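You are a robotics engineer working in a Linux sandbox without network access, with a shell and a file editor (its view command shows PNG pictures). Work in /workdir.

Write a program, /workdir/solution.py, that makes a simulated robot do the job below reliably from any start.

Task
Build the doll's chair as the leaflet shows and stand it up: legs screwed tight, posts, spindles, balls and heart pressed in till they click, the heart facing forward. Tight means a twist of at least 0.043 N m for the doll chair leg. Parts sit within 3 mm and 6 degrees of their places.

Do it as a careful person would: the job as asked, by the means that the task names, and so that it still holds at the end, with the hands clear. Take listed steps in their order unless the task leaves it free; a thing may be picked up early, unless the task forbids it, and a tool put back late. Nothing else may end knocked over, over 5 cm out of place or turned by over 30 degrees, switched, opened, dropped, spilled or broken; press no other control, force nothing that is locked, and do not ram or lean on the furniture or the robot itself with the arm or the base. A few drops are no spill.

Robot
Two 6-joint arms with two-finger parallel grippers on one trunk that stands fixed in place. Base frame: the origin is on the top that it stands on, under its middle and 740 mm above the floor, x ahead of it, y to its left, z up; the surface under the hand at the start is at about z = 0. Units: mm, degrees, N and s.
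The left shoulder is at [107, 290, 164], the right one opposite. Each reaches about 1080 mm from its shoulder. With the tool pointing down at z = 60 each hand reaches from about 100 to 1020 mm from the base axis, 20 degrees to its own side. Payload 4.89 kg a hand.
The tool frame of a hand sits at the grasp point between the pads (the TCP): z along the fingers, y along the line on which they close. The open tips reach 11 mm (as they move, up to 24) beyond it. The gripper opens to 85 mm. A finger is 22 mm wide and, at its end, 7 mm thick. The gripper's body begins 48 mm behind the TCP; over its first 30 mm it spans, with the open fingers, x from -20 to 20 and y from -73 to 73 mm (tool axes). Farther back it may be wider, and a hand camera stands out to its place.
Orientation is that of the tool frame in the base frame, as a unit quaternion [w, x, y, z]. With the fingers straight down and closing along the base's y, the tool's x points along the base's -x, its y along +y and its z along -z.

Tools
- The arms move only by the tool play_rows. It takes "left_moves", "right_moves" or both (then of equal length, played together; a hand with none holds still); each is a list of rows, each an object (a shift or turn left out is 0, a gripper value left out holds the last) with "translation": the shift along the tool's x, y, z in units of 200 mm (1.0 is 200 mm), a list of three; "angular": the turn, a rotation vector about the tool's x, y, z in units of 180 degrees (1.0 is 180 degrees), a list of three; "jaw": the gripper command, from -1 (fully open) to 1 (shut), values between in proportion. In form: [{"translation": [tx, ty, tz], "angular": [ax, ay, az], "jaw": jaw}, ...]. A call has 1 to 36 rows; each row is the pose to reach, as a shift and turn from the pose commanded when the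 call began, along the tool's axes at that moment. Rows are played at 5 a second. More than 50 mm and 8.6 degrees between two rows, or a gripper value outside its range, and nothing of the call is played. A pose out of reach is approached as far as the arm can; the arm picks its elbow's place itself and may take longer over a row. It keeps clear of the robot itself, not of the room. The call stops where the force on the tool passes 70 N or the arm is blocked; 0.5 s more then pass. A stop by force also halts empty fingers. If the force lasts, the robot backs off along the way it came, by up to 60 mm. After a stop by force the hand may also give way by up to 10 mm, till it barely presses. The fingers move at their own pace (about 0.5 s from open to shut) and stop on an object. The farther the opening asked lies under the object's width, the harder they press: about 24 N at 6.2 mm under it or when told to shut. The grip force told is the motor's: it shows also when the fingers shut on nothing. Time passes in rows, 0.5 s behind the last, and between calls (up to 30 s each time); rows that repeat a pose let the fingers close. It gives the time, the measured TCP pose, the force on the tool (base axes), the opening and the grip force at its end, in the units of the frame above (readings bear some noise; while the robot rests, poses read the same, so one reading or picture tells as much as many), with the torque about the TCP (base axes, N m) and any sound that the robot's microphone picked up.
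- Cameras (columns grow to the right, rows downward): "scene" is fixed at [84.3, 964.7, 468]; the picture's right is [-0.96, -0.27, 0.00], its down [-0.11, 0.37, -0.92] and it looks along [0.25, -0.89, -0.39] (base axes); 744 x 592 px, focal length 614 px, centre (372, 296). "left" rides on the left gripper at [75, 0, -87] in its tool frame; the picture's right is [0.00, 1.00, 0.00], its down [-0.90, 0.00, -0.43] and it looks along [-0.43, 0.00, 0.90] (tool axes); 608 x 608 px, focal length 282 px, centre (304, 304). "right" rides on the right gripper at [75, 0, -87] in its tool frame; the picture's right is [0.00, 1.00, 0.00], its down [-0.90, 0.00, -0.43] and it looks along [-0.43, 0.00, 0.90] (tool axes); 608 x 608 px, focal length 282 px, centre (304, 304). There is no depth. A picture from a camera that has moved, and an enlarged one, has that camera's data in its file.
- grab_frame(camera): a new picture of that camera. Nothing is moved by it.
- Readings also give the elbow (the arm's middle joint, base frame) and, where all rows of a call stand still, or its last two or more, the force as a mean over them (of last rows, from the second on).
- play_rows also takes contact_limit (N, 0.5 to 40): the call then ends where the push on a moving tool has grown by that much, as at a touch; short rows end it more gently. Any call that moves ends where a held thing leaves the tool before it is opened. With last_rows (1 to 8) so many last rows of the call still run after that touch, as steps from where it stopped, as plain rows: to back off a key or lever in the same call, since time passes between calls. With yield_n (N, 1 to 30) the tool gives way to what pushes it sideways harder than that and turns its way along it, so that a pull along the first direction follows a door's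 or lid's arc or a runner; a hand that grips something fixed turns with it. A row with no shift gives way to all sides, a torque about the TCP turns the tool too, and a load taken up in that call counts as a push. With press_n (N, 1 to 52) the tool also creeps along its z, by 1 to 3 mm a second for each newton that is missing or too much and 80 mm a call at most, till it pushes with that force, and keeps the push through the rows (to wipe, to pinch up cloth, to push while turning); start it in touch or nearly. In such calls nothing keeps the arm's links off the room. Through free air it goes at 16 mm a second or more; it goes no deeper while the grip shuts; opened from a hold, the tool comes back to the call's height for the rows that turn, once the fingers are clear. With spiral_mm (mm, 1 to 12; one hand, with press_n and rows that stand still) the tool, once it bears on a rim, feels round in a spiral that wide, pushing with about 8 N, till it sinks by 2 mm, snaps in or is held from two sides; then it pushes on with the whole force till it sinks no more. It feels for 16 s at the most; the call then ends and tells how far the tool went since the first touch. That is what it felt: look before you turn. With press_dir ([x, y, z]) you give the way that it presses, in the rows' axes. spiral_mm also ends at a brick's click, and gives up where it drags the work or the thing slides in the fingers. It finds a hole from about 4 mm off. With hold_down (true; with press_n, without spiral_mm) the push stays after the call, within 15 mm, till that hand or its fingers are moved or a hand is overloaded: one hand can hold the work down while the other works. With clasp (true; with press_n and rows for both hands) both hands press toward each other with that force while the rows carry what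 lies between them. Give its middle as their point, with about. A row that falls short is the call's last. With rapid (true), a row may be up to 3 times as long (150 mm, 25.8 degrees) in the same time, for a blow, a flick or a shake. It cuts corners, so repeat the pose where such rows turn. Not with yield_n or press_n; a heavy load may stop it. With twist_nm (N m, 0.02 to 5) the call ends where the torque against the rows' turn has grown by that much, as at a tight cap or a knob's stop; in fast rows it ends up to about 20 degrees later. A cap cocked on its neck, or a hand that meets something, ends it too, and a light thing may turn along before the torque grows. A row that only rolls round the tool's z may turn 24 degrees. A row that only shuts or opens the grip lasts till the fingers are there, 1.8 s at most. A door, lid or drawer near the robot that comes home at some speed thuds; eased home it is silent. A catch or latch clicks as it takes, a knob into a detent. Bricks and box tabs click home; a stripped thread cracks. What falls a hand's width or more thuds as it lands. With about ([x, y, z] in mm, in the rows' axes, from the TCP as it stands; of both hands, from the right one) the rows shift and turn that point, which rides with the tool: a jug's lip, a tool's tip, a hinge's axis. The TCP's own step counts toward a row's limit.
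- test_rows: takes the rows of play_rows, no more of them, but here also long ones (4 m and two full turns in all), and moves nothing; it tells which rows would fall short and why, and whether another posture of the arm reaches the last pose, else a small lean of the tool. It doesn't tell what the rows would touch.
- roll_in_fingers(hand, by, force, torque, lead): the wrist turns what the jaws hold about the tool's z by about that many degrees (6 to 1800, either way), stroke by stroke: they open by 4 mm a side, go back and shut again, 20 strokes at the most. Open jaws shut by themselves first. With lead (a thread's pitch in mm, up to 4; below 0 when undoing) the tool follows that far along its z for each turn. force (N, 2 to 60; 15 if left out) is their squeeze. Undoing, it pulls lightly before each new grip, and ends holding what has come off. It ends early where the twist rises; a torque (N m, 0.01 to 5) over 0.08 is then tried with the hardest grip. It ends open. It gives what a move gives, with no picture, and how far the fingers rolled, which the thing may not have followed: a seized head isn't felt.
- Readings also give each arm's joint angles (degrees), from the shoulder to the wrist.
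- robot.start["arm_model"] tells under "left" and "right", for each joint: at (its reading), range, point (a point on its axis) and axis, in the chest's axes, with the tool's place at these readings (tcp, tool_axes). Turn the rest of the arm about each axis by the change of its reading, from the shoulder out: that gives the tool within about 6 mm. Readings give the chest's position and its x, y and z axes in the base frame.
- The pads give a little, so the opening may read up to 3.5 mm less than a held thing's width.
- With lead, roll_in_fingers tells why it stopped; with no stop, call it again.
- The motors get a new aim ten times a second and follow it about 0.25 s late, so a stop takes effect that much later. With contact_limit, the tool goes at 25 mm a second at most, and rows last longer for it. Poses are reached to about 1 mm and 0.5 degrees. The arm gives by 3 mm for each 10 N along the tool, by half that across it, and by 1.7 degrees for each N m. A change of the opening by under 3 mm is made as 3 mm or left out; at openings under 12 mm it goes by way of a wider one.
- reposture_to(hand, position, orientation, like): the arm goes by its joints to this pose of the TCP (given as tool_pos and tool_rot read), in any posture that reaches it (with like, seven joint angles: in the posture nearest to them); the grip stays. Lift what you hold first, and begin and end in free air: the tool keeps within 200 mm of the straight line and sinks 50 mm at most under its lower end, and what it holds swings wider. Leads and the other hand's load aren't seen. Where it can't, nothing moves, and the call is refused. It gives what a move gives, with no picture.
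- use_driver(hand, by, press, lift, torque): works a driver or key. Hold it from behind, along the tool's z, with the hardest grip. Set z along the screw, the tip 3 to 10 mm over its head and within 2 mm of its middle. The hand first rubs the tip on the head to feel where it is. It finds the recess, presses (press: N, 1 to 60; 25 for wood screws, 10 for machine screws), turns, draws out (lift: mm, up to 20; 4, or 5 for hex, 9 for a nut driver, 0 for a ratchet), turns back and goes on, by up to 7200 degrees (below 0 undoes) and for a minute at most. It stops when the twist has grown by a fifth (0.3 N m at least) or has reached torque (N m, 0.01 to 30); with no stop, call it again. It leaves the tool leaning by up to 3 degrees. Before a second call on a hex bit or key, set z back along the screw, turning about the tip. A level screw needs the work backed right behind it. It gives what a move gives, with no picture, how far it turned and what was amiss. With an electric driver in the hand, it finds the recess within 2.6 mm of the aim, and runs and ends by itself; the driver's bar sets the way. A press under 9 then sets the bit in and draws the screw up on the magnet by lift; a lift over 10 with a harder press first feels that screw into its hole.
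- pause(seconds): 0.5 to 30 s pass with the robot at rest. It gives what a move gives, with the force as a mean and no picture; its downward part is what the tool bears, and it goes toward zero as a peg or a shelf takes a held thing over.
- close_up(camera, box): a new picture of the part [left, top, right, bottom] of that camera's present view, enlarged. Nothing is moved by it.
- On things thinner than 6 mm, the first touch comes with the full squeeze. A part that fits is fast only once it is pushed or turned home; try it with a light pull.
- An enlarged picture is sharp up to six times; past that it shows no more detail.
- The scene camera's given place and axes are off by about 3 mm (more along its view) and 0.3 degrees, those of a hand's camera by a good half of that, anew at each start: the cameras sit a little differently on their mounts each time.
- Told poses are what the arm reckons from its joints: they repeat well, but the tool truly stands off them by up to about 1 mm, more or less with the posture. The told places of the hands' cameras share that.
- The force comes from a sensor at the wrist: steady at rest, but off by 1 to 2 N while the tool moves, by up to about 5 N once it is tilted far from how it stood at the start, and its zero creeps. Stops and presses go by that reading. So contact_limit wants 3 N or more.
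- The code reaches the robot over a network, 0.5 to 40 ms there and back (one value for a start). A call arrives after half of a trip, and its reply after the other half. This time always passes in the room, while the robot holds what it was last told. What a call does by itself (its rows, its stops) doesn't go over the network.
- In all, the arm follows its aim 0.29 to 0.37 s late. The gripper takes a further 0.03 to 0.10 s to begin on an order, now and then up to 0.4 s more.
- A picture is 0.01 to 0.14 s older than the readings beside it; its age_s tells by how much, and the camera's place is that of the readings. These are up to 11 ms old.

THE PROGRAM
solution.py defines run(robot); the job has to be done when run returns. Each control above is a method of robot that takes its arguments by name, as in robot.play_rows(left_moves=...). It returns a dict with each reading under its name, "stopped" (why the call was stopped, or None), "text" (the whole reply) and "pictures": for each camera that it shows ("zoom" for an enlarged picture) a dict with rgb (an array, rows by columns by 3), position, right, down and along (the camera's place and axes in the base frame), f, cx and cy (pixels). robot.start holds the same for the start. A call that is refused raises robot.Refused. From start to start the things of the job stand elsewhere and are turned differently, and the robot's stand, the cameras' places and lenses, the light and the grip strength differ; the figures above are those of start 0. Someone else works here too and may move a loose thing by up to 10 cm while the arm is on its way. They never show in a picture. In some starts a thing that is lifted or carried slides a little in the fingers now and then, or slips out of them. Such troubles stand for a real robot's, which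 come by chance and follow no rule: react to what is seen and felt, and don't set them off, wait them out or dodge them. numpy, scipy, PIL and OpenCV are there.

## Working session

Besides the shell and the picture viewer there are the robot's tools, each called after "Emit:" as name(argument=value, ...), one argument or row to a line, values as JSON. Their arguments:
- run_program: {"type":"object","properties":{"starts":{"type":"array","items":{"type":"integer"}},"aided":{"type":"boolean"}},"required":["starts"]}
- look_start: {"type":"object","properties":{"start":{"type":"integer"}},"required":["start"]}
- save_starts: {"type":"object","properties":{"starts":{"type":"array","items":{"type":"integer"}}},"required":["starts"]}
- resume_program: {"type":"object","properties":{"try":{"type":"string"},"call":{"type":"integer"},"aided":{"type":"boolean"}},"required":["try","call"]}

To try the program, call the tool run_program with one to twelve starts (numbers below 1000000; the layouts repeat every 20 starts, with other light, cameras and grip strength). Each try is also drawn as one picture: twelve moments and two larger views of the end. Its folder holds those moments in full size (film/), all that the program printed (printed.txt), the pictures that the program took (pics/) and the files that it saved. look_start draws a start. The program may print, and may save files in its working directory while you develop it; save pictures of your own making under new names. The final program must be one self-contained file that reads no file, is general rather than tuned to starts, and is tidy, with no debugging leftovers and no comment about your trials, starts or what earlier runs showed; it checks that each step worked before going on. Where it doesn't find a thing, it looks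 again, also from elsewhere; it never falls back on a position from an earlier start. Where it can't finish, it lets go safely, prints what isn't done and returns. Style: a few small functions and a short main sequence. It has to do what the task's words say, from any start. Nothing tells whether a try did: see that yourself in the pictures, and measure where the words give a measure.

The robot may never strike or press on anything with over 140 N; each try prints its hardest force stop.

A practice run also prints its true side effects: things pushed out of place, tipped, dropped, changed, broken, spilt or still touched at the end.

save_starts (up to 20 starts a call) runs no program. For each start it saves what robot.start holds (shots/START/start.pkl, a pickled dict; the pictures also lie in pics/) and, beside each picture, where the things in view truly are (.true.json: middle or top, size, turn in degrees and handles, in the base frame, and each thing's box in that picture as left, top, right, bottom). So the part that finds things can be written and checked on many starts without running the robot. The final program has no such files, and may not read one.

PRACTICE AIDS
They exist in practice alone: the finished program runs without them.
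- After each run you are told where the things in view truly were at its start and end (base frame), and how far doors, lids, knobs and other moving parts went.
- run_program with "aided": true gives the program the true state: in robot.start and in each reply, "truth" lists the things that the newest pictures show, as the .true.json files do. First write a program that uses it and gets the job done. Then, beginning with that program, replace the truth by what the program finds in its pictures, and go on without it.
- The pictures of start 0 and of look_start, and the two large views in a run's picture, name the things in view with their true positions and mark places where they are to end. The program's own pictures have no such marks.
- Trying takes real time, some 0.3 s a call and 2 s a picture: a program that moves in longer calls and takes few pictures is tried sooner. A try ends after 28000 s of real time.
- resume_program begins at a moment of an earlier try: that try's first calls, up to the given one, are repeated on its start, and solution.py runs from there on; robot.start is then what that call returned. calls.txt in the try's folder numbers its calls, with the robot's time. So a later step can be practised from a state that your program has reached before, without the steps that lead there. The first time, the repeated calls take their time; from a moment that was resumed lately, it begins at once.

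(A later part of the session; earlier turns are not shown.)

```bash
cd /workdir; cat src/a_geometry.py src/b_kinematics.py src/c_kit.py
```

```text
"""Builds the doll's chair: legs, turning it over, posts, spindles, top rail, balls and heart.

Lengths are in mm and angles in degrees. A pose is a 4 x 4 matrix in the base frame.
"""
from contextlib import suppress
from copy import copy
from dataclasses import dataclass, field
from functools import cache
from itertools import accumulate, product

import cv2
import numpy as np
from numpy.linalg import inv, norm
from scipy.ndimage import maximum_filter
from scipy.optimize import least_squares
from scipy.spatial.distance import cdist
from scipy.spatial.transform import Rotation


class Trouble(Exception):
    """A step did not work."""


# ---------------------------------------------------------------- geometry

X, Y, Z = np.eye(3)
DOWN = np.diag([-1.0, 1.0, -1.0, 1.0])


def pose(place=(0, 0, 0), axes=np.eye(3)):
    result = np.eye(4)
    result[:3, :3], result[:3, 3] = axes, place
    return result


def turn(axis, degrees=1.0):
    return pose(axes=cv2.Rodrigues(np.radians(degrees) * np.asarray(axis, float))[0])


def flat(place, yaw=0.0):
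    return pose(place) @ turn(Z, yaw)


def origin(frame):
    return frame[..., :3, 3]


def apply(frame, points):
    return np.asarray(points, float) @ frame[:3, :3].T + origin(frame)


def rotvec(frame):
    return Rotation.from_matrix(frame[:3, :3]).as_rotvec(degrees=True)


def heading(vector):
    return np.degrees(np.arctan2(vector[1], vector[0]))


def wrap(angle, period=360):
    return (angle + period / 2) % period - period / 2


def unit(vectors):
    return vectors / np.maximum(norm(vectors, axis=-1, keepdims=True), 1e-9)


def at(point, height):
    return np.array([point[0], point[1], height], float)


def lattice(xs, ys, zs=(0.0,)):
    return np.stack(np.meshgrid(xs, ys, zs, indexing="ij"), -1).reshape(-1, 3).astype(float)


def span(reach, step):
    return step * np.arange(-int(reach / step), int(reach / step) + 1)


def capsule(start, end, radius):
    """Rows of x, y, z, radius: spheres that fill a capsule."""
    count = int(np.ceil(norm(np.subtract(end, start)) / (0.7 * radius))) + 1
    return np.linspace([*start, radius], [*end, radius], count)


def carried(frame, spheres):
    return np.c_[apply(frame, spheres[:, :3]), spheres[:, 3]]


def gap(some, others):
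    """The least distance between two sets of spheres; infinite if they are far apart."""
    low, high = (some[:, :3] - some[:, 3:]).min(0) - 40, (some[:, :3] + some[:, 3:]).max(0) + 40
    others = others[np.all((others[:, :3] + others[:, 3:] > low) & (others[:, :3] - others[:, 3:] < high), axis=1)]
    return (cdist(some[:, :3], others[:, :3]) - some[:, 3:] - others[:, 3]).min(initial=np.inf)


# ---------------------------------------------------------------- the arm's shape

UPPER_ARM, FOREARM, SIDEWAYS, WRIST, HAND = 425, 392, 134, 100, 242
FINGERTIP = 23
JOINTS = [  # offset from the joint before, axis, and the capsules of the link that it turns
    ((0, 0, 0), Z, [((0, 0, -95), (0, 0, 20), 64)]),
    ((0, 138, 0), Y, [((0, -80, 0), (0, 5, 0), 84)] + [((0, y, 0), (0, y, UPPER_ARM), 61) for y in (-20, 20)]),
    ((0, -131, UPPER_ARM), Y, [((0, y, 0), (0, y, FOREARM - 10), 60) for y in (-20, 20)]),
    ((0, 0, FOREARM), -Y, [((0, 60, 0), (0, 120, 0), 50)]),
    ((0, 127, 0), -X, [((-15, 0, 0), (105, 0, 0), 50)]),
    ((WRIST, 0, 0), Y, [((0, -20, 0), (0, 145, 0), 42)]),
]
LINKS = [np.vstack([capsule(*shape) for shape in shapes]) for _, _, shapes in JOINTS]
TOOL = pose((0, HAND, 0), np.c_[-X, Z, Y])


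@cache
def hand_spheres(opening):
    """The camera and the fingers, in the tool frame."""
    shapes = [capsule((30, 0, -108), (60, 0, -108), 18), [(82, 0, -99, 33)]]
    for side in (-1, 1):
        pad = side * (opening / 2 + 4)
        shapes.append(capsule((0, side * 50, -66), (0, pad + side * 14, -32), 21))
        shapes += [capsule((x, pad, -14), (x, pad, FINGERTIP - 5), 5) for x in (-7, 0, 7)]
    return np.vstack(shapes)


class Chain:
    """Kinematics of one arm; the left one is the mirror image of the right one."""

    TURNING = [0, 1, 3, 4, 5, 6]

    def __init__(self, model, chest):
        self.mirror = np.diag([1, np.sign(model["axis"][0][2]), 1, 1])
        self.base = pose(np.add(model["point"][0], chest)) @ self.mirror
        self.low, self.high = np.array(model["range"])[self.TURNING].T

    def frames(self, angles):
        frames = [self.base]
        for (offset, axis, _), angle in zip(JOINTS, angles):
            frames.append(frames[-1] @ pose(offset) @ turn(axis, angle))
        return frames[1:] + [frames[-1] @ TOOL @ self.mirror]

    def tool(self, angles):
        return self.frames(angles)[-1]

    def solve(self, tool):
        """Joint angles for a tool pose, clear of limits and singular postures, or None."""
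        local = inv(self.base) @ tool @ self.mirror
        wrist = apply(local, -HAND * Z)
        if norm(wrist[:2]) < SIDEWAYS + 15:
            return None
        ahead = np.sqrt(wrist[:2] @ wrist[:2] - SIDEWAYS**2)
        pan = wrap(heading(wrist) - heading((ahead, SIDEWAYS)))
        rest = Rotation.from_matrix((turn(Z, -pan) @ local @ DOWN)[:3, :3])
        pitch, lean, roll = rest.as_euler("YXZ", degrees=True)
        reach = np.array([ahead, 0, wrist[2]]) - apply(turn(Y, pitch), WRIST * X)
        cosine = (reach @ reach - UPPER_ARM**2 - FOREARM**2) / (2 * UPPER_ARM * FOREARM)
        if abs(cosine) > 0.975 or abs(lean) > 76:
            return None
        elbow = np.degrees(np.arccos(cosine))
        inner = heading((UPPER_ARM + FOREARM * cosine, FOREARM * np.sqrt(1 - cosine**2)))
        lift = heading(reach[[2, 0]]) - inner
        angles = np.array([pan, lift, elbow, lift + elbow - pitch, 90 - lean, -roll])
        return angles if np.all((angles > self.low + 3) & (angles < self.high - 3)) else None


# ---------------------------------------------------------------- the kit

TINTS = {  # log(red / green), log(blue / green), and by how much another tint may be nearer
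    "white": (0.19, -0.06, 0.2), "pink": (0.62, 0.22, 0.1), "wood": (0.4, -0.38, 0.1),
    "red": (1.6, 0.3, 0.1), "blue": (-0.4, 0.4, 0.1),
}


def lathe(*profile):
    """Points on a turned shape, from pairs of height and radius."""
    angles = np.radians(np.arange(0, 360, 10))
    return np.vstack([np.c_[r * np.cos(angles), r * np.sin(angles), np.full(36, h)] for h, r in profile])


def bead(height, radius):
    return lathe(*((height + radius * np.sin(a), radius * np.cos(a)) for a in np.radians(span(85, 10))))


def spheres(points, radius):
    return np.c_[points, np.full(len(points), radius)]


def toppled(height, tilt):
    return pose(height * Z) @ turn(X, tilt)


@dataclass(eq=False)
class Kind:
    """A sort of thing. Its frame has z upward as it stands, and starts at its lowest point."""

    name: str
    tint: str
    outline: np.ndarray  # points whose hull shows as its outline
    probes: np.ndarray  # points that show its tint
    bulk: np.ndarray  # spheres that fill it
    slots: tuple = ()  # kinds that stand in it, with their places
    round: bool = False
    fallen: np.ndarray = None  # how it lies once it has fallen over
    head: tuple = ()  # outlines by which to take it,
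    foot: tuple = ()  # and to tell how it lies in the hand
    grip: float = 0  # height at which the pads take it,
    depth: float = 0  # and how far beyond the TCP
    girth: tuple = (0, 0)  # its size there, along x and y
    bore: float = 0  # radius of its hole
    peg: float = 0  # how far it sinks to be home,
    entry: float = 3  # and how far freely once it has found its hole
    aside: tuple = ()  # how far beside its hole to hold it so that the hole is in sight,
    spot: tuple = ()  # and to set it on firm ground

    @property
    def long(self):
        return self.grip > 50

    @property
    def stud(self):
        return lathe((0, self.bore - 0.4), (self.peg - 1, self.bore - 0.4))


def rod(name, tint, radius, length, aside):
    collar = lathe((10, radius + 1.5), (14, radius + 1.5))
    tip = lathe((130, 0.59 * radius), (length - 4, 0.59 * radius), (length, 0.59 * radius - 1.5))
    return Kind(
        name, tint, lathe((12, radius), (130, radius - 0.2)), lattice([0], [0], (50, 90, 125)),
        capsule(radius * Z, (length - radius) * Z, radius), round=True, fallen=toppled(radius + 1.5, 90.7),
        head=(collar, lathe((130, radius - 0.3)), tip), foot=(collar,), grip=118, girth=(2 * radius,) * 2,
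        bore=radius / 2 + 1.4, peg=10, aside=(0, aside), spot=(0, 14))


def holder(name, length, width, slots=()):
    x, y = length / 2, width / 2
    return Kind(
        name, "wood", lattice((-x, x), (-y, y), (0, 20)), lattice((9 - x, 9, x - 9), (8 - y, y - 8), [20]),
        spheres(lattice(np.linspace(8 - x, x - 8, 12), np.linspace(8 - y, y - 8, 7), [11]), 10), slots)


LOBES = [apply(pose((x, 0, 30)) @ turn(X, 90), lathe((-4, 8), (4, 8))) for x in (-8, 8)]
RAIL_HOLES = lattice((-63, 63, 0), [0], [28])

LEG = Kind(
    "leg", "wood", lathe((10, 9), (25, 9.5), (48, 9.5), (110, 7)), lattice([0], [0], (50, 80, 105)),
    capsule(9 * Z, 103 * Z, 9), round=True, fallen=toppled(10.5, 91.8),
    head=(lathe((110, 7)), lathe((75, 8.4), (110, 7))), foot=(lathe((10, 9.5), (25, 9.5)),),
    grip=94, girth=(16.5, 16.5), bore=5.5, peg=10, aside=(14, 0), spot=(14, 0))
POST = rod("post", "pink", 6, 142, aside=18)
SPINDLE = rod("spindle", "white", 4, 138, aside=37)
RAIL = Kind(
    "top rail", "pink", lattice((-76, 76), (-8, 8), (0, 28)), lattice((-48, -20, 20, 48), [0], [20]),
    spheres(lattice(span(68, 8.5), [0], (9, 20)), 9),
    head=(lattice((-76, 76), (-8, 8), [28]), lathe((28, 4.1)) - 63 * X), foot=(lathe((28, 4.1)) - 63 * X,),
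    grip=14, depth=13, girth=(152, 16), peg=12, entry=8, aside=(58, 32), spot=(10, 0))
BALL = Kind(
    "ball", "white", bead(17, 9), lattice((-9, 0, 9), (-9, 0, 9), [17]), spheres([17 * Z], 9), round=True,
    fallen=toppled(3.8, 72), head=(bead(17, 9),), foot=(bead(17, 9),),
    grip=17, depth=17, girth=(18, 18), bore=4.1, peg=8, aside=(12, 0), spot=(12, 0))
HEART = Kind(
    "heart", "red", np.vstack(LOBES + [lathe((8, 6))]), lattice((-8, 0, 8), [0], [26]),
    spheres(lattice(span(12, 6), [0], (24, 33)), 5), fallen=toppled(6, 93), head=(np.vstack(LOBES),), foot=LOBES[:1],
    grip=28, depth=12, girth=(32, 8), bore=3.1, peg=8, aside=(14, 0), spot=(14, 0))
HOLDERS = [
    holder("leg holder", 110, 110, [(LEG, place) for place in lattice((-30, 30), (-30, 30), [10])]),
    holder("spindle holder", 170, 90, [(POST, (-45, 25, 10)), (POST, (45, 25, 10)), (SPINDLE, (0, 25, 10))]
           + [(SPINDLE, (x, -25, 10)) for x in (-67.5, -22.5, 22.5, 67.5)]),
    holder("knob holder", 140, 44),
]

# The seat's frame is in its middle: x along the row of holes, y to the back, z up once it stands.
SEAT = Kind(
    "seat", "pink", lattice((-76, 76), (-68, 68), (-9, 9)), lattice((-32, 32), (-45, 35)),
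    spheres(lattice(span(66, 13), span(58, 14)), 11), girth=(18, 18))
OVER = turn(X, 180)
UPTURNED, STANDING = pose(9 * Z) @ OVER, pose(109 * Z)
RAIL_PLACE = np.array([0, 55, 129])
PLAN = (  # each part with its frame on the finished chair, in the leaflet's order
    [(LEG, pose(place) @ OVER) for place in lattice((-55, 55), (30, -48), [1])]
    + [(POST, pose((x, 55, -1))) for x in (63, -63)]
    + [(SPINDLE, pose((x, 55, -1))) for x in span(42, 21)]
    + [(RAIL, pose(RAIL_PLACE))]
    + [(kind, pose(RAIL_PLACE + hole - 8 * Z)) for kind, hole in zip((BALL, BALL, HEART), RAIL_HOLES)]
)


@dataclass(eq=False)
class Part:
    kind: Kind
    frame: np.ndarray
    fitted: list = field(default_factory=list)  # items of the plan that it bears

    @property
    def upright(self):
        return self.frame[2, 2] > 0.7

    @property
    def bulk(self):
        return np.vstack([self.kind.bulk] + [carried(socket, kind.bulk) for kind, socket in self.fitted])
```

```bash
cd /workdir; cat src/d_vision.py src/e_arm.py
```

```text
# ---------------------------------------------------------------- seeing

TABLE = ((60, 660), (-420, 760))  # the x and y within which things are looked for


class Picture:
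    def __init__(self, shot, correction):
        self.told = pose(shot["position"], np.c_[shot["right"], shot["down"], shot["along"]])
        self.camera = self.told @ correction
        self.focal, self.centre = shot["f"], np.array([shot["cx"], shot["cy"]]) - 0.5
        self.rgb = np.ascontiguousarray(shot["rgb"], np.uint8)
        self.light = np.log(self.rgb.astype(np.float32) + 8)
        smooth = cv2.GaussianBlur(self.light, (0, 0), 1)
        self.chroma = smooth[..., [0, 2]] - smooth[..., [1]]
        unlike = {name: norm(self.chroma - tint[:2], axis=-1) for name, tint in TINTS.items()}
        nearest, lit = np.min(list(unlike.values()), 0), smooth.max(-1) > 3.6
        self.tints = {name: lit & (unlike[name] < nearest + tint[2]) for name, tint in TINTS.items()}
        self.tints["uneven"] = cv2.morphologyEx(smooth.mean(-1), cv2.MORPH_GRADIENT, np.ones((17, 17))) > 0.1
        self.edge_maps = {}

    def project(self, points):
        local = apply(inv(self.camera), points)
        return self.centre + self.focal * local[..., :2] / np.maximum(local[..., 2:], 1)

    def rays(self, pixels):
        return np.c_[(pixels - self.centre) / self.focal, np.ones(len(pixels))] @ self.camera[:3, :3].T

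    def on_level(self, pixels, height):
        rays, eye = self.rays(pixels), origin(self.camera)
        return eye + rays * (height - eye[2]) / rays[:, 2:]

    def shows(self, points):
        pixels = self.project(points)
        return np.all((pixels > 3) & (pixels < np.array(self.rgb.shape[1::-1]) - 4), axis=-1)

    def sample(self, image, points):
        pixels = np.rint(self.project(points)).clip(0, np.array(image.shape[1::-1]) - 1).astype(int)
        return image[pixels[..., 1], pixels[..., 0]]

    def tinted(self, tint, points):
        return self.sample(self.tints[tint], points)

    def stands_out(self, points, radius):
        """The share of a ring round each point that differs from it in colour."""
        ring = self.sample(self.chroma, points + lathe((0, radius))[::4, None])
        return self.shows(points) * (norm(ring - self.sample(self.chroma, points), axis=-1) > 0.17).mean(0)

    def edges(self, blur):
        """Edges as complex numbers of twice their angle, near 1 in size whatever their contrast."""
        level = round(np.log2(np.clip(blur, 1, 16)))
        if level not in self.edge_maps:
            smooth = cv2.GaussianBlur(self.light, (0, 0), 2**level)
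            down, right = np.gradient(smooth * 2**level, axis=(0, 1))
            power = cv2.dilate((right**2 + down**2).sum(-1), np.ones((2 * 2**level + 1,) * 2))
            self.edge_maps[level] = np.pad((((right + 1j * down) ** 2).sum(-1) / (power + 0.02**2))[1:-1, 1:-1], 1)
        return self.edge_maps[level]

    def rim(self, cloud, count):
        """Points spread along a shape's outline, and the edges to expect at them."""
        pixels = self.project(cloud)
        loop = cv2.convexHull(pixels.astype(np.float32), returnPoints=False).ravel()
        loop = np.r_[loop, loop[0]]
        sides = np.diff(pixels[loop], axis=0) @ [1, 1j]
        run = np.r_[0, np.cumsum(abs(sides))]
        side, share = np.divmod(np.interp((np.arange(count) + 0.5) * run[-1] / count, run, range(len(run))), 1)
        side = side.astype(int)
        points = cloud[loop[side]] + (cloud[loop[side + 1]] - cloud[loop[side]]) * share[:, None]
        return points, -np.exp(2j * np.angle(sides[side]))

    def match(self, outline, frames, slack, count=48):
        """How well the outline shows, up to 1, at each of some neighbouring frames."""
        middle = frames[len(frames) // 2]
        points, expected = self.rim(apply(middle, outline), count)
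        edges = self.edges(slack * self.focal / norm(points.mean(0) - origin(self.camera)))
        return (self.sample(edges, spread(frames, apply(inv(middle), points))) / expected).real.mean(-1)


def spread(frames, points):
    return points @ frames[:, :3, :3].transpose(0, 2, 1) + origin(frames)[:, None]


def slides(frame, steps, pivot):
    """A frame slid over the table, by rows of two shifts and a turn about one of its points."""
    level = flat(apply(frame, pivot), heading(frame[:, 0]))
    motions = np.tile(np.eye(4), (len(steps), 1, 1))
    motions[:, :2, 3] = steps[:, :2]
    motions[:, :3, :3] = Rotation.from_rotvec(steps * Z, degrees=True).as_matrix()
    return level @ motions @ inv(level) @ frame


def refine(picture, outlines, frame, reach):
    """The frame at which the outlines show best, and how well. reach: two shifts and a turn."""
    ranges = [np.linspace(-r, r, 13) if r else [0] for r in reach]
    pivot, fits = np.mean([shape.mean(0) for shape in outlines], 0), []

    def trial(middle, scale):
        frames, slack = slides(middle, scale * lattice(*ranges), pivot), scale * max(reach[:2]) / 10
        return frames, np.mean([picture.match(shape, frames, slack, 72) for shape in outlines], 0)

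    starts, rough = trial(frame, 1)
    peaks = np.flatnonzero(rough == maximum_filter(rough.reshape(list(map(len, ranges))), 3).ravel())
    for peak in peaks[np.argsort(-rough[peaks])[:4]]:
        best = starts[peak]
        for scale in (1 / 4, 1 / 16, 1 / 48)[:2 + (max(reach[:2]) > 9)]:
            frames, scores = trial(best, scale)
            best = frames[scores.argmax()]
        fits.append((rough[peak] / 2 + scores.max(), best, scores.max()))
    return max(fits, key=lambda fit: fit[0])[1:]


def rate(pictures, kind, frames, slack):
    """How well several pictures agree that a thing is at each of some neighbouring frames."""
    probes = spread(frames, kind.probes)
    shown = np.array([picture.shows(probes).all(-1) for picture in pictures])
    weights = shown * np.array([picture.tinted(kind.tint, probes).mean(-1) for picture in pictures])
    likely = weights.sum(0) > 0.55 * shown.sum(0)
    total = np.zeros(len(frames))
    for picture, weight in zip(pictures, weights[:, likely]):
        if weight.any():
            total[likely] += weight * picture.match(kind.outline, frames[likely], slack)
    return total / (shown.sum(0) + 0.5)


def credit(pictures, kind, frame):
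    """How well a thing shows near a frame, where each picture may place it a little differently."""
    near = slides(frame, lattice(span(5, 0.7), span(5, 0.7)), 0 * Z)
    seeing = [picture for picture in pictures if picture.shows(apply(frame, kind.probes)).all()]
    slack = np.ptp(kind.outline, axis=0).max() / 80
    return sum(rate([picture], kind, near, slack).max() for picture in seeing) / (len(seeing) + 0.5)


def agreement(pictures, tint, points):
    """The share of the pictures of some points that show them in a tint."""
    shown = np.array([picture.shows(points) for picture in pictures])
    return (shown & [picture.tinted(tint, points) for picture in pictures]).sum(0) / np.maximum(shown.sum(0), 1)


def scan(pictures, kind, attitude, count):
    """The likeliest frames on the table for a thing that lies in the given attitude, best first."""
    size = np.ptp(apply(attitude, kind.outline)[:, :2], axis=0).max()
    step, tile = (4, 120) if np.ptp(kind.outline[:, 1]) > 40 else (2, 60)
    middle = kind.probes.mean(0)
    cells = lattice(*(np.arange(*limits, step) for limits in TABLE), [apply(attitude, middle)[2]])
    cells = cells[agreement(pictures, kind.tint, cells) > 0.3]
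    if kind.tint == "white":
        cells = cells[agreement(pictures, "uneven", cells) > 0.6]
    tiles = (cells[:, :2] // tile) @ [1000, 1]
    yaws = [0] if kind.round and attitude[2, 2] > 0.9 else np.arange(0, 180, 150 * step / size)
    found = []
    for number in np.unique(tiles):
        here = cells[tiles == number]
        seeing = [picture for picture in pictures if picture.shows(here).any()]
        alone = np.max([picture.stands_out(here, 0.7 * size + 10) for picture in seeing], 0).clip(kind.tint == "white")
        for yaw in yaws:
            frames = np.tile(turn(Z, yaw) @ attitude, (len(here), 1, 1))
            frames[:, :3, 3] += here - apply(frames[0], middle)
            ratings = alone * rate(seeing, kind, frames, 0.75 * step)
            found += [(ratings[i], alone[i], frames[i]) for i in np.argsort(-ratings)[:20] if ratings[i] > 0.1]
    best = []
    for _, alone, frame in sorted(found, key=lambda item: -item[0]):
        if len(best) < 7 * count and all(norm(apply(frame - other, middle)) > max(size / 3, 18) for _, other in best):
            best.append((alone * credit(pictures, kind, frame), frame))
    return [frame for _, frame in sorted(best, key=lambda item: -item[0])[:count]]


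def triangulate(first, second, corners):
    """Where some corners of a picture are in space, by a neighbouring picture; NaN where that is unsure."""
    greys = [cv2.cvtColor(picture.rgb, cv2.COLOR_RGB2GRAY) for picture in (first, second)]
    guess = second.project(first.on_level(corners, 60)).astype(np.float32)
    options = dict(winSize=(13, 13), maxLevel=3, flags=cv2.OPTFLOW_USE_INITIAL_FLOW)
    there = cv2.calcOpticalFlowPyrLK(*greys, corners, guess, **options)[0]
    eye, rays, others = origin(first.camera), first.rays(corners), second.rays(there)
    normals = np.cross(others, np.cross(rays, others))
    points = eye + rays * (normals @ (origin(second.camera) - eye) / (np.sum(normals * rays, 1) + 1e-12))[:, None]
    sound = second.shows(points) & (norm(second.project(points) - there, axis=1) < 2)
    return np.where(sound[:, None], points, np.nan)


def raised_points(first, second, third):
    """Points above the table on which three neighbouring pictures agree."""
    corners = cv2.goodFeaturesToTrack(cv2.cvtColor(first.rgb, cv2.COLOR_RGB2GRAY), 1000, 0.003, 6)[:, 0]
    points, again = triangulate(first, second, corners), triangulate(first, third, corners)
    points = points[(norm(points - again, axis=1) < 8) & (points[:, 2] > 12) & (points[:, 2] < 300)]
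    return points[(cdist(points, points) < 30).sum(1) > 1]


# ---------------------------------------------------------------- moving

PARKED = np.array([65, -42, 92, 50, 90, 0.0])
ELBOW_ROOM = 28  # what the robot keeps between its own parts
MAST = np.vstack([capsule((0, 0, 30), (0, 0, 70), 55), capsule((-8, 0, 105), (-160, 0, 830), 24)])
NOTHING = np.empty((0, 4))


def glide(start, end, step=45, swing=8):
    """Poses along a straight way."""
    twist, shift = rotvec(inv(start) @ end), origin(end) - origin(start)
    count = int(np.ceil(max(1, norm(shift) / step, norm(twist) / swing)))
    return [pose(shift * share) @ start @ turn(twist, share) for share in np.arange(1, count + 1) / count]


class Arm:
    def __init__(self, shop, name):
        self.shop, self.name = shop, name
        self.chain = Chain(shop.state["arm_model"][name], shop.state["chest position"])
        self.aim = self.tool
        self.correction = np.eye(4)  # of the camera's told place
        self.lens = Picture(shop.robot.grab_frame(camera=name)["pictures"][name], self.correction)
        self.lens.camera = inv(self.tool) @ self.lens.camera
        self.load = self.hold = self.source = None  # the part in hand, its frame in the tool's, where it was taken
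        self.tried = []  # poses at which it has reached for parts

    def read(self, key):
        return np.array(self.shop.state[f"{self.name}_{key}"], float)

    @property
    def tool(self):
        return pose(self.read("tool_pos"), Rotation.from_quat(np.roll(self.read("tool_rot"), -1)).as_matrix())

    @property
    def here(self):
        return pose(origin(self.tool), self.aim[:3, :3])

    @property
    def angles(self):
        return self.read("joint angles")[Chain.TURNING]

    @property
    def opening(self):
        return float(self.read("grip_width"))

    # -- pictures

    def zoom(self, box):
        return Picture(self.shop.robot.close_up(camera=self.name, box=box)["pictures"]["zoom"], self.correction)

    def look(self, points, margin):
        """An enlarged picture of some points and so many mm round them."""
        local, size = apply(inv(self.tool), points), self.lens.rgb.shape[0]
        pixels = self.lens.project(local[:, None] + lattice((-margin, margin), (-margin, margin))).reshape(-1, 2)
        half = int(np.clip(np.ptp(pixels, axis=0).max() / 2 + 4, 50, size // 2))
        column, row = ((pixels.min(0) + pixels.max(0)) / 2).clip(half, size - half).astype(int).tolist()
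        return self.zoom([column - half, row - half, column + half, row + half])

    # -- plain moves

    def rows(self, poses, start):
        steps = [inv(start) @ target for target in poses]
        return [{"translation": (origin(s) / 200).tolist(), "angular": (rotvec(s) / 180).tolist()} for s in steps]

    def play(self, poses, opening=None, **options):
        """Go through the poses; true if a limit among the options ended that early."""
        start = self.here
        for first in range(0, len(poses), 36):
            rows = self.rows(poses[first:first + 36], start)
            if opening is not None:
                rows[0]["jaw"] = 1 - 2 * opening / 85
            reply = self.shop.call("play_rows", **{f"{self.name}_moves": rows}, **options)
            start = self.aim = poses[first:first + 36][-1]
            stopped = reply["stopped"] or ("out of reach" in reply["text"] and "out of reach")
            if stopped:
                rolled = self.aim @ turn(Z, heading((inv(self.aim) @ self.tool)[:, 0]))
                if norm(rotvec(inv(self.aim) @ self.tool)) > 1:
                    self.aim = rolled if norm(rotvec(inv(rolled) @ self.tool)) < 1.5 else self.tool
                break
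        self.check_load()
        if stopped and not {"contact_limit", "twist_nm"} & set(options):
            raise Trouble(f"the {self.name} arm was stopped: {stopped}")
        return bool(stopped)

    def move(self, target, step=45, rest=1, **options):
        return self.play(glide(self.here, target, step) + [target] * rest, **options)

    def shift(self, by, **options):
        return self.move(pose(by) @ self.here, **options)

    def settle(self, target):
        """Go to a pose as exactly as the arm can."""
        for _ in range(3):
            self.move(target, rest=2)
            if np.abs(origin(target - self.tool)).max() < 0.7:
                break

    def touch(self, depth):
        """Go down gently; true if something was met."""
        return self.shift(-depth * Z, step=2, rest=0, contact_limit=3)

    def press(self, force):
        self.play([self.here] * 4, press_n=force, press_dir=(-self.aim[2, :3]).tolist())

    def roll(self, degrees, step=22, **options):
        shares = np.linspace(0, 1, int(abs(degrees) / step) + 2)[1:]
        return self.play([self.here @ turn(Z, degrees * share) for share in [*shares, 1]], **options)

    # -- holding

    def grasp(self, part, width):
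        self.play([self.here], opening=0)
        if abs(self.opening - width) > 4.5:
            self.play([self.here], opening=width + 16)
            raise Trouble(f"the fingers missed the {part.kind.name}")
        self.load, self.hold, self.source = part, inv(self.tool) @ part.frame, part.frame

    def check_load(self):
        if self.load:
            part, self.load.frame = self.load, self.tool @ self.hold
            if self.opening < min(part.kind.girth) / 2:
                self.load = None
                raise Trouble(f"the {part.kind.name} slipped out of the fingers")

    def release(self, by=10):
        self.load = None
        self.play([self.here], opening=min(self.opening + by, 85))

    def let_go(self, by=10):
        if self.load:
            self.release(by)
        self.move(self.here @ pose(-55 * Z), step=20, rest=0)

    # -- moves that keep clear of things

    @property
    def burden(self):
        return carried(self.hold, self.load.bulk) if self.load else NOTHING

    def links(self, angles, opening, load=NOTHING):
        shapes = LINKS + [np.vstack([hand_spheres(round(opening)), load])]
        return [carried(frame, shape) for frame, shape in zip(self.chain.frames(angles), shapes)]

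    def bulk(self, angles):
        """The space that the other arm must leave to this one."""
        return np.vstack(self.links(angles, 50)) + [0, 0, 0, ELBOW_ROOM]

    def room(self, angles, obstacles, opening, load=NOTHING, margin=0):
        """The least clearance of the arm in a posture."""
        if angles is None:
            return -np.inf
        links = self.links(angles, opening, load)
        outer, hand = np.vstack(links[2:]), np.vstack(links[5:])
        own = min(gap(hand, np.vstack(links[:2])), gap(links[6], links[2])) - ELBOW_ROOM
        table = np.min(outer[:, 2] - outer[:, 3])
        return min(own, gap(links[1], obstacles), min(gap(outer, obstacles), table) - margin)

    def sweep(self, start, end):
        """Postures between two others, a row apart."""
        tools = [self.chain.tool(angles) for angles in np.linspace(start, end, 9)]
        pace = max(max(norm(origin(b - a)) / 44, norm(rotvec(inv(a) @ b)) / 7.7) for a, b in zip(tools, tools[1:]))
        return list(np.linspace(start, end, int(8 * pace) + 2))

    def route(self, goal, opening):
        """Postures that lead to another: straight up as far as needed, across, and straight down."""
        obstacles, load = self.shop.obstacles(self), self.burden

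        def room(angles, margin=0):
            return self.room(angles, obstacles, opening, load, margin)

        def ladder(angles):
            least, tool, rungs = min(room(angles) - 3, 0), self.chain.tool(angles), [angles]
            while len(rungs) < 10 and room(above := self.chain.solve(pose(40 * len(rungs) * Z) @ tool)) > least:
                rungs.append(above)
            return [rungs[:count] for count in range(1, len(rungs) + 1) if room(rungs[count - 1], 18) > 0]

        ends = sorted(product(ladder(self.angles), ladder(goal)), key=lambda pair: len(pair[0]) + len(pair[1]))
        detours = [[]] + [[np.r_[pan, -25, 85, 60, 90, goal[5]]] for pan in (goal[0], self.angles[0], 20)]
        detours.append([np.r_[pan, PARKED[1:5], goal[5]] for pan in (self.angles[0], goal[0])])
        for detour, (up, down) in product(detours, ends):
            corners = [up[-1], *detour, down[-1]]
            across = [angles for pair in zip(corners, corners[1:]) for angles in self.sweep(*pair)]
            if all(room(angles, 18) > 0 for angles in across):
                return (up + across + down[::-1])[1:]
        raise Trouble(f"the {self.name} arm has no free way")

    def travel(self, target, opening=None):
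        goal = self.chain.solve(target)
        if goal is None:
            raise Trouble(f"the {self.name} arm cannot reach {origin(target).round()}")
        postures = self.route(goal, opening or self.opening)
        self.play([self.chain.tool(angles) for angles in postures] + [target] * 4, opening)

    @property
    def parked(self):
        return np.abs(self.angles - PARKED)[:5].max() < 3

    def fold(self, pan):
        self.travel(self.chain.tool(np.r_[pan, PARKED[1:5], np.clip(self.angles[5] + 40, -150, 150)]))

    def park(self):
        if not self.parked:
            self.fold(PARKED[0])

    def unfold(self):
        """Bring an arm that reaches backward over its shoulder into the forward posture."""
        frames = self.chain.frames(self.angles)
        if apply(inv(frames[0]), origin(frames[5]))[0] < 70:
            for angles in np.linspace(self.angles, np.r_[self.angles[0], PARKED[1:5], self.angles[5]], 4)[1:]:
                tool = self.chain.tool(angles)
                turned = np.roll(Rotation.from_matrix(tool[:3, :3]).as_quat(), 1)
                self.shop.call("reposture_to", hand=self.name, position=origin(tool).tolist(),
                               orientation=turned.tolist(), like=np.insert(angles, 2, 0).tolist())
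            self.aim = tool


class Shop:
    """The robot and what it knows of the table."""

    def __init__(self, robot):
        self.robot, self.state = robot, robot.start
        self.arms = self.left, self.right = Arm(self, "left"), Arm(self, "right")
        self.seat = Part(SEAT, UPTURNED)
        self.parts = []
        self.begun = None  # a part that is in its hole but not yet home
        self.clutter = NOTHING
        self.clicks = 0

    def call(self, control, **arguments):
        self.state = getattr(self.robot, control)(**arguments)
        self.clicks += any(sound in self.state["text"].partition("heard")[2] for sound in ("snap", "click"))
        return self.state

    @property
    def to_do(self):
        return PLAN[len(self.seat.fitted):]

    @property
    def next(self):
        return self.to_do[0][0] if self.to_do else None

    def lacks(self, kind):
        needed = [SEAT] + [item[0] for item in self.to_do]
        return needed.count(kind) > sum(part.kind is kind for part in self.parts)

    def other(self, arm):
        return self.right if arm is self.left else self.left

    def use(self, arm):
        """Get the other arm out of this one's way."""
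        self.other(arm).park()
        return arm

    def things(self, *but):
        return np.vstack([MAST, self.clutter] + [carried(p.frame, p.bulk) for p in self.parts if p not in but])

    def obstacles(self, arm, *but, planned=False):
        """What an arm must keep clear of; when planning ahead, the other one counts as parked."""
        other = self.other(arm)
        return np.vstack([self.things(arm.load, *but), other.bulk(PARKED if planned else other.angles)])
```

```bash
cd /workdir; cat src/f_find.py src/h_main.py; cat dev/footer.py
```

```text
# ---------------------------------------------------------------- finding the parts

LOOKOUTS = (  # rounds of places for the hands to look from
    {"right": [(280, -160), (430, -40)], "left": [(280, 190), (440, 205)]},
    {"right": [(240, -210), (330, 160)], "left": [(240, 220), (340, -100)]},
    {"right": [(400, -330), (560, -200)], "left": [(300, 620), (520, 450)]},
)
HALVES = ([0, 0, 338, 338], [270, 0, 608, 338])  # the parts of a hand's picture that the fingers leave free
TILTS = np.array([pose()] + [turn(apply(turn(Z, way), X), tilt) for way in range(0, 360, 15) for tilt in (9, 15)])


def view_from_above(shop, point, distance):
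    """Bring a hand's camera over a point, with the least turning."""
    views = []
    for arm in shop.arms:
        obstacles = shop.obstacles(arm, planned=True)
        for offset, yaw in product((50, 75 + distance / 3), range(0, 360, 30)):
            tool = flat(point, yaw) @ DOWN @ pose((-offset, 0, -distance))
            angles = arm.chain.solve(tool)
            if arm.room(angles, obstacles, arm.opening, arm.burden, margin=20) > 0:
                views.append((offset + np.abs(angles - arm.angles).sum() + 500 * bool(arm.load), arm, tool))
    if not views:
        raise Trouble(f"no hand can look at {point.round()}")
    _, arm, tool = min(views, key=lambda view: view[0])
    shop.use(arm).travel(tool)
    return arm


def sight(arm, part, outlines, reach, least=0.18):
    """Set a part's exact frame, from an enlarged picture in which it shows at least so well."""
    picture = arm.look(apply(part.frame, np.vstack(outlines)), max(reach[:2]))
    frame, score = refine(picture, outlines, part.frame, reach)
    probes = apply(frame, part.kind.probes)
    tinted = picture.tinted(part.kind.tint, probes[picture.shows(probes)])
    if score < least * (1 if tinted.sum() >= len(tinted) / 2 else 2):
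        raise Trouble(f"the {part.kind.name} is not where it was")
    part.frame = frame
    return picture


def sight_waiting(arm, part, least=0.18):
    kind = part.kind
    if part.upright or not kind.long:
        return sight(arm, part, kind.head, (10, 10, 0 if kind.round else 10), least)
    return sight(arm, part, (kind.outline, kind.outline, kind.stud), (14, 14, 6), least)


def tell_ends(picture, part):
    """Tell which way a part's stud points; a ball that shows none stands on it."""
    kind, middle = part.kind, part.kind.outline.min(0) / 2 + part.kind.outline.max(0) / 2
    fallen = pose(origin(part.frame) - at(apply(kind.fallen, middle), 0)) @ kind.fallen if part.upright else part.frame
    frames = slides(fallen, lattice([0], [0], range(0, 360, 4 if kind is BALL else 180)), middle)
    reach = (0, 0, 4) if kind is BALL else (5, 5, 0)
    frame, score = max((refine(picture, [kind.stud], frame, reach) for frame in frames), key=lambda fit: fit[1])
    if score > 0.3 or not part.upright:
        part.frame = frame


def find_holder(shop, pictures, kind):
    """A holder and the parts that stand or lean in it."""
    def merit(frame):
        parts = sum(credit(pictures, inside, frame @ pose(place)) for inside, place in kind.slots)
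        return (parts + 0.3) * credit(pictures, kind, frame)

    frames = [frame @ turn(Z, yaw) for frame, yaw in product(scan(pictures, kind, pose(), 6), (0, 180))]
    for frame in sorted(frames, key=merit)[-1:]:
        shop.parts.append(Part(kind, frame))
        found = []
        for inside, place in kind.slots:
            stances = frame @ pose(place + inside.peg * Z) @ TILTS @ pose(-inside.peg * Z)
            credits = [credit(pictures, inside, stance) - 0.1 * (stance[2, 2] < 0.999) for stance in stances]
            found.append((max(credits), Part(inside, stances[np.argmax(credits)])))
        for earned, part in sorted(found, key=lambda item: -item[0]):
            if earned > 0.14 and shop.lacks(part.kind):
                shop.parts.append(part)


def find_seat(shop, pictures):
    """The seat; its outline is much the same every way round, its holes and parts are not."""
    fitted, fits = len(shop.seat.fitted), []
    for attitude in [UPTURNED] * (fitted <= 4) + [STANDING] * (fitted >= 4):
        for frame, yaw in product(scan(pictures, SEAT, attitude, 1), (0, 90, 180, 270)):
            picture = min(pictures, key=lambda p: norm(p.project(origin(frame)) - p.rgb.shape[0] / 2))
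            fits.append(refine(picture, landmarks(shop, attitude is STANDING), frame @ turn(Z, yaw), (15, 15, 6)))
    frame, score = max(fits, key=lambda fit: fit[1], default=(None, 0))
    if score > 0.18:
        shop.seat.frame = frame
        shop.parts.append(shop.seat)


def find_loose(shop, pictures, kind, attitude):
    """The parts of a kind that stand or lie about in some attitude, each confirmed by a closer look."""
    for frame in scan(pictures, kind, attitude, 7) if shop.lacks(kind) else []:
        part, middle = Part(kind, frame), apply(frame, kind.probes.mean(0))
        known = [carried(p.frame, p.bulk) for p in shop.parts if p.kind.grip] + [MAST]
        with suppress(Trouble):
            if shop.lacks(kind) and gap(spheres([middle], 1), np.vstack(known)) > 0:
                picture = sight_waiting(view_from_above(shop, at(middle, 0), 330), part, 0.42 if kind is BALL else 0.33)
                if kind is BALL or not part.upright:
                    tell_ends(picture, part)
                shop.parts.append(part)


def apart(some, others):
    """Those spheres that are well away from the others."""
    return some[(cdist(some[:, :3], others[:, :3]) - others[:, 3]).min(1) > 25]


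def sound_out(shop, arm, pictures):
    """Spheres on whatever stands up from the table in a hand's latest pictures, by two more from close by."""
    start = arm.here
    for x in (-28, 28):
        arm.move(pose((x, -np.sign(origin(arm.chain.base)[1]) * 35, 0)) @ start, rest=2)
        pictures = pictures + [arm.zoom(box) for box in HALVES]
    robot = [np.vstack([each.bulk(each.angles), [*origin(each.chain.base), 220]]) for each in shop.arms]
    return apart(spheres(np.vstack([raised_points(*pictures[half::2]) for half in (0, 1)]), 5), np.vstack(robot))


def look_round(shop, lookouts, pictures, clutter):
    """Add to the pictures of the table and to the clutter seen on it."""
    for arm in (shop.right, shop.left):
        for place in lookouts[arm.name]:
            with suppress(Trouble):
                shop.use(arm).travel(pose(at(place, 430)) @ DOWN)
                pictures += [arm.zoom(box) for box in HALVES]
                if place == lookouts[arm.name][-1]:
                    clutter.append(sound_out(shop, arm, pictures[-2:]))
    if not pictures:
        raise Trouble("no hand can look at the table")


def take_stock(shop, pictures, kinds, anywhere):
    """Find the seat, the holders and some kinds of parts: where they stand, or anywhere they may have fallen."""
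    shop.parts = [part for part in (shop.left.load, shop.right.load, shop.begun) if part]
    find_seat(shop, pictures)
    for kind in HOLDERS:
        find_holder(shop, pictures, kind)
    levels = [0, origin(shop.seat.frame)[2] + 9] if anywhere else [0]
    for level, kind in product(levels, kinds) if shop.seat in shop.parts else []:
        if not kind.long:
            find_loose(shop, pictures, kind, pose(level * Z))
        if anywhere and kind is not RAIL:
            find_loose(shop, pictures, kind, pose(level * Z) @ kind.fallen)


def survey(shop, anywhere=False):
    """Find afresh what is needed for the legs, or else for the back, looking from more and more places."""
    kinds = [LEG] if shop.next is LEG else list(dict.fromkeys(kind for kind, _ in shop.to_do))
    pictures, clutter = [], [NOTHING]
    for lookouts in LOOKOUTS:
        look_round(shop, lookouts, pictures, clutter)
        shop.clutter = np.vstack(clutter)
        take_stock(shop, pictures, kinds, anywhere)
        shop.clutter = apart(shop.clutter, np.vstack([MAST] + [carried(p.frame, p.bulk) for p in shop.parts]))
        if not any(map(shop.lacks, [SEAT, *kinds])):
            return
    for kind in (SEAT, *kinds[:1]):
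        if all(part.kind is not kind for part in shop.parts):
            raise Trouble(f"no {kind.name} is to be seen")


def hole(kind, socket):
    return apply(socket, lathe((kind.peg, kind.bore)))


def landmarks(shop, standing):
    """Outlines that show from above on the chair as far as it is built, in the seat's frame."""
    kinds = (LEG,) if not standing else (RAIL, BALL, HEART) if len(shop.to_do) < 4 else (POST, SPINDLE)
    return ([SEAT.outline] * 2 + [hole(kind, socket) for kind, socket in shop.to_do if kind in kinds]
            + [apply(socket, shape) for kind, socket in shop.seat.fitted if kind in kinds for shape in kind.head[-2:]])


def sight_chair(shop, arm):
    return sight(arm, shop.seat, landmarks(shop, shop.seat.upright), (15, 15, 8))


def view_sockets(shop, arm, roll, height):
    """A picture of the upturned seat, and the pixels of its four sockets in it."""
    angles = arm.chain.solve(pose(origin(shop.seat.frame) + height * Z) @ DOWN)
    if angles is None:
        raise Trouble(f"the {arm.name} hand does not reach the seat")
    shop.use(arm).travel(arm.chain.tool(np.r_[angles[:5], roll]) @ pose(-50 * X), opening=30)
    picture = sight_chair(shop, arm)
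    rings = [hole(*item) for item in PLAN[:4]]
    fits = [refine(picture, [ring], shop.seat.frame, (4, 4, 0)) for ring in rings]
    if min(score for _, score in fits) < 0.4:
        raise Trouble("the seat is not where it was")
    return picture, picture.project([apply(fit[0], ring.mean(0)) for fit, ring in zip(fits, rings)])


def calibrate(shop, arm):
    """Find how a hand's camera sits on its mount: the sockets must come out at the same places from all sides."""
    stations = sorted(zip((-135, -45, 45, 135), (260, 130, 260, 130)), reverse=bool(arm.angles[5] > 0))
    views = [view_sockets(shop, arm, *station) for station in stations]

    def misfit(step):
        for picture, _ in views:
            picture.camera = picture.told @ pose(step[:3]) @ turn(step[3:])
        places = np.array([picture.on_level(pixels, SEAT.girth[0]) for picture, pixels in views])
        return np.r_[(places - places.mean(0)).ravel(), 0.15 * step / (2, 2, 4, 0.2, 0.2, 0.2)]

    best = least_squares(misfit, np.zeros(6))
    if np.abs(best.fun).max() > 1:
        raise Trouble("the seat moved while it was looked at")
    arm.correction = pose(best.x[:3]) @ turn(best.x[3:])


# ---------------------------------------------------------------- the job

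TRIES = 5


def persist(shop, step, *arguments):
    """Do a step. After trouble, look at the table afresh and try again, every other time with a new grip."""
    for attempt in range(TRIES):
        try:
            if attempt:
                for arm in shop.arms:
                    if arm.load is shop.seat or (arm.load and attempt % 2 == 0):
                        put_back(shop, arm)
                survey(shop, anywhere=True)
            return step(shop, *arguments)
        except (Trouble, shop.robot.Refused) as trouble:
            print(f"Trouble: {trouble}.")
    raise Trouble(f"{TRIES} tries in a row failed")


def prepare(shop):
    for arm in shop.arms:
        arm.unfold()
    persist(shop, survey)
    for arm in (shop.right, shop.left):
        persist(shop, calibrate, arm)


def check_chair(shop):
    """See that the chair stands, with its rail, balls and heart on."""
    arm = view_from_above(shop, apply(shop.seat.frame, RAIL_PLACE), 150)
    sight_chair(shop, arm)
    for kind, socket in PLAN[-4:]:
        sight(arm, Part(kind, shop.seat.frame @ socket), kind.head[:1], (3, 3, 0))


def clear_hands(shop):
    for arm in sorted(shop.arms, key=lambda arm: not arm.load):
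        with suppress(Trouble, shop.robot.Refused):
            if arm.load:
                put_back(shop, arm)
            arm.park()


def run(robot):
    shop = Shop(robot)
    try:
        prepare(shop)
        while shop.next is LEG:
            persist(shop, fit)
        persist(shop, survey)
        persist(shop, stand_up)
        while shop.to_do:
            persist(shop, fit)
        check_chair(shop)
        print("The chair is built.")
    except (Trouble, robot.Refused) as trouble:
        left = [kind.name for kind, _ in shop.to_do] + ["standing the chair up"] * (not shop.seat.upright)
        print(f"Stopped: {trouble}. Not done: {', '.join(left) or 'the last check'}.")
    clear_hands(shop)

# ======== dev logging
np.set_printoptions(precision=1,suppress=True,linewidth=200)
import time,pickle,sys,os
_D={'n':0,'truth':None,'shop':None,'t0':time.time(),'pic':0}
def _log(*a): print(f"[{_D['n']}|{_D['shop'].state['clock'] if _D['shop'] else 0:.0f}]",*a,file=open("log.txt","a"))
class _Robot:
    def __init__(s,r): s.r=r; s.start=r.start; s.Refused=r.Refused
    def __getattr__(s,name):
        def f(**k):
            r=getattr(s.r,name)(**k); _D['n']+=1
            if r.get('truth') is not None: _D['truth']=r['truth']
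            if name=='close_up':
                z=r['pictures']['zoom']; pickle.dump({**{a:b for a,b in z.items() if a!='rgb'},'truth':r.get('truth'),'hand':k['camera']},open(f"z{_D['n']:04d}.pkl",'wb'))
                cv2.imwrite(f"z{_D['n']:04d}.png",z['rgb'][:,:,::-1])
            if name in('play_rows','reposture_to'):
                h='left' if 'left_moves' in k or k.get('hand')=='left' else 'right'
                extra=[l for l in r['text'].split('\n') if l and not l.startswith(('left_','right_','chest','clock','left joints','right joints'))]
                fr=sys._getframe(1); names=[]
                while fr and len(names)<6: names.append(fr.f_code.co_name); fr=fr.f_back
                names=[n for n in names if n not in('call','play','g','move','shift')][:2]
                _D['f'].write(f"[{_D['n']}|{r['clock']}] {h[0]} {'<'.join(names)} { {a:b for a,b in k.items() if 'moves' not in a and a!='press_dir'} or ''} p={r[h+'_tool_pos']} q6={r[h+'_joint angles'][6]} F={r[h+'_ft_force']} T={r[h+'_torque']} w={r[h+'_grip_width']} g={r[h+'_grasp_force']} {' | '.join(extra)} {_inhand(r,h)}\n"); _D['f'].flush()
                if 'heard' in r['text'] or 'left the' in r['text']: _log('   ',names,[e for e in extra if 'heard' in e or 'left the' in e])
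            return r
        return f
def _near(kind,frame):
    T=[t for t in _D['truth'] or [] if kind.name.split()[-1] in t['name'] and ('holder' in t['name'])==('holder' in kind.name)]
    if not T: return ''
    top={'leg':110,'post':142,'spindle':138,'top rail':28,'ball':26,'heart':38,'seat':0}.get(kind.name,20)
    c=apply(frame,top/2*Z); t=min(T,key=lambda t:norm(t['centre']-c))
    return f"err={c-t['centre']} dyaw={0 if kind.round else wrap(heading(frame[:,0])-t['yaw'],180):.1f} tilt={t['tilt']}"
def _wrap(name,after):
    f=globals()[name]
    def g(*a,**k):
        t=time.time(); r=f(*a,**k); after(r,time.time()-t,*a,**k); return r
    globals()[name]=g
def _refined(r,dt,picture,outlines,frame,reach,*a,**k):
    _D['fit']=(r[1],origin(inv(frame)@r[0]),rotvec(inv(frame)@r[0]),r[0])
    if sys._getframe(2).f_code.co_name not in('sight','find_seat'): return
    im=picture.rgb[:,:,::-1].copy()
    for o in outlines:
        for p in picture.project(picture.rim(apply(r[0],o),60)[0]): cv2.circle(im,tuple(np.rint(p).clip(-999,2000).astype(int).tolist()),1,(0,255,0),-1)
    cv2.imwrite(f"o{_D['n']:04d}.jpg",im); pickle.dump((picture.camera,outlines,frame,reach,r),open(f"o{_D['n']:04d}.pkl",'wb'))
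_wrap('refine',_refined)
_sight=sight
def sight(arm,part,outlines,*a,**k):
    r=None; kind=part.kind
    try: r=_sight(arm,part,outlines,*a,**k); return r
    finally: _log(' sight',sys._getframe(1).f_code.co_name.replace('sight_waiting',sys._getframe(2).f_code.co_name).replace('sight_',''),arm.name[0],kind.name,'NONE' if r is None else '',f"s={_D['fit'][0]:.2f} d={_D['fit'][1]} r={_D['fit'][2]} at {origin(_D['fit'][3])}",_near(kind,_D['fit'][3]))
def _inhand(r,h):
    a=getattr(_D['shop'],h)
    if not a.load or not r.get('truth'): return ''
    tool=pose(r[h+'_tool_pos'],Rotation.from_quat(np.roll(r[h+'_tool_rot'],-1)).as_matrix())
    return 'held '+_near(a.load.kind,tool@a.hold)
def _surveyed(r,dt,shop,*a,**k):
    _log(f'survey {dt:.0f}s',len(shop.clutter),'; '.join(f"{p.kind.name[:4]} {origin(p.frame)[:2].round().astype(int)}" for p in shop.parts))
    pickle.dump((shop.clutter,[(p.kind.name,p.frame) for p in shop.parts]),open(f"survey{_D['n']}.pkl",'wb'))
_wrap('survey',_surveyed)
_wrap('calibrate',lambda r,dt,shop,arm:_log('calibrated',arm.name,np.round(origin(arm.correction),2).tolist(),np.round(rotvec(arm.correction),2).tolist()))
_wrap('least_squares',lambda r,dt,*a:_log('misfit',round(np.abs(r.fun[:-6]).max(),2),round(r.fun[:-6].std(),2)))
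_wrap('choose_grip',lambda r,dt,*a,**k:_log(f'grip {dt:.0f}s',r[0].name,r[1].kind.name,origin(r[1].frame),f'lean {np.degrees(np.arccos(-r[3][2,2])):.0f}'))
_wrap('choose_stand',lambda r,dt,*a:_log(f'stand {dt:.0f}s',origin(r[0]),round(heading(r[0][:,0])),r[1][1,0]))
_feel=feel_in
def feel_in(arm,home,*a,**k):
    n=_D['n']; r=_feel(arm,home,*a,**k); _log(f" in after {(_D['n']-n)} calls, off",origin(inv(home)@arm.load.frame)); return r
def _save(r,dt,shop,*a,**k):
    _log('DONE',len(shop.seat.fitted),f"real {time.time()-_D['t0']:.0f}s")
    pickle.dump(dict(parts=[(p.kind.name,p.frame) for p in shop.parts],n=len(shop.seat.fitted),clutter=shop.clutter,arms=[(a.aim,a.correction) for a in shop.arms]),open(f"state{_D['n']:04d}.pkl",'wb'))
_wrap('fit',_save); _wrap('stand_up',_save)
_Shop=Shop
def Shop(robot):
    s=_D['shop']=_Shop(robot); return s
_print=print
def print(*a,**k):
    _print(*a,**k)
    if not k: _log('!!',*a)
_run=run
RESUME=None
def run(robot):
    _D['f']=open('moves.txt','w')
    if RESUME:
        d=pickle.load(open(RESUME,'rb')); K={k.name:k for k in globals().values() if isinstance(k,Kind)}
        def prepare(shop):
            for n,f in d['parts']:
                if n=='seat': shop.seat.frame=f; shop.parts.append(shop.seat)
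                else: shop.parts.append(Part(K[n],f))
            shop.seat.fitted=PLAN[:d['n']]; shop.clutter=d['clutter']
            for a,(aim,c) in zip(shop.arms,d['arms']): a.aim,a.correction=aim,c
        globals()['prepare']=prepare
        if d['n']>4 or dict(d['parts'])['seat'][2,2]>0:
            sv=survey; globals()['survey']=lambda shop,anywhere=False: anywhere and sv(shop,True)
    if os.path.exists('/workdir/dev/inject.py'): exec(open('/workdir/dev/inject.py').read(),globals())
    _run(_Robot(robot))
```

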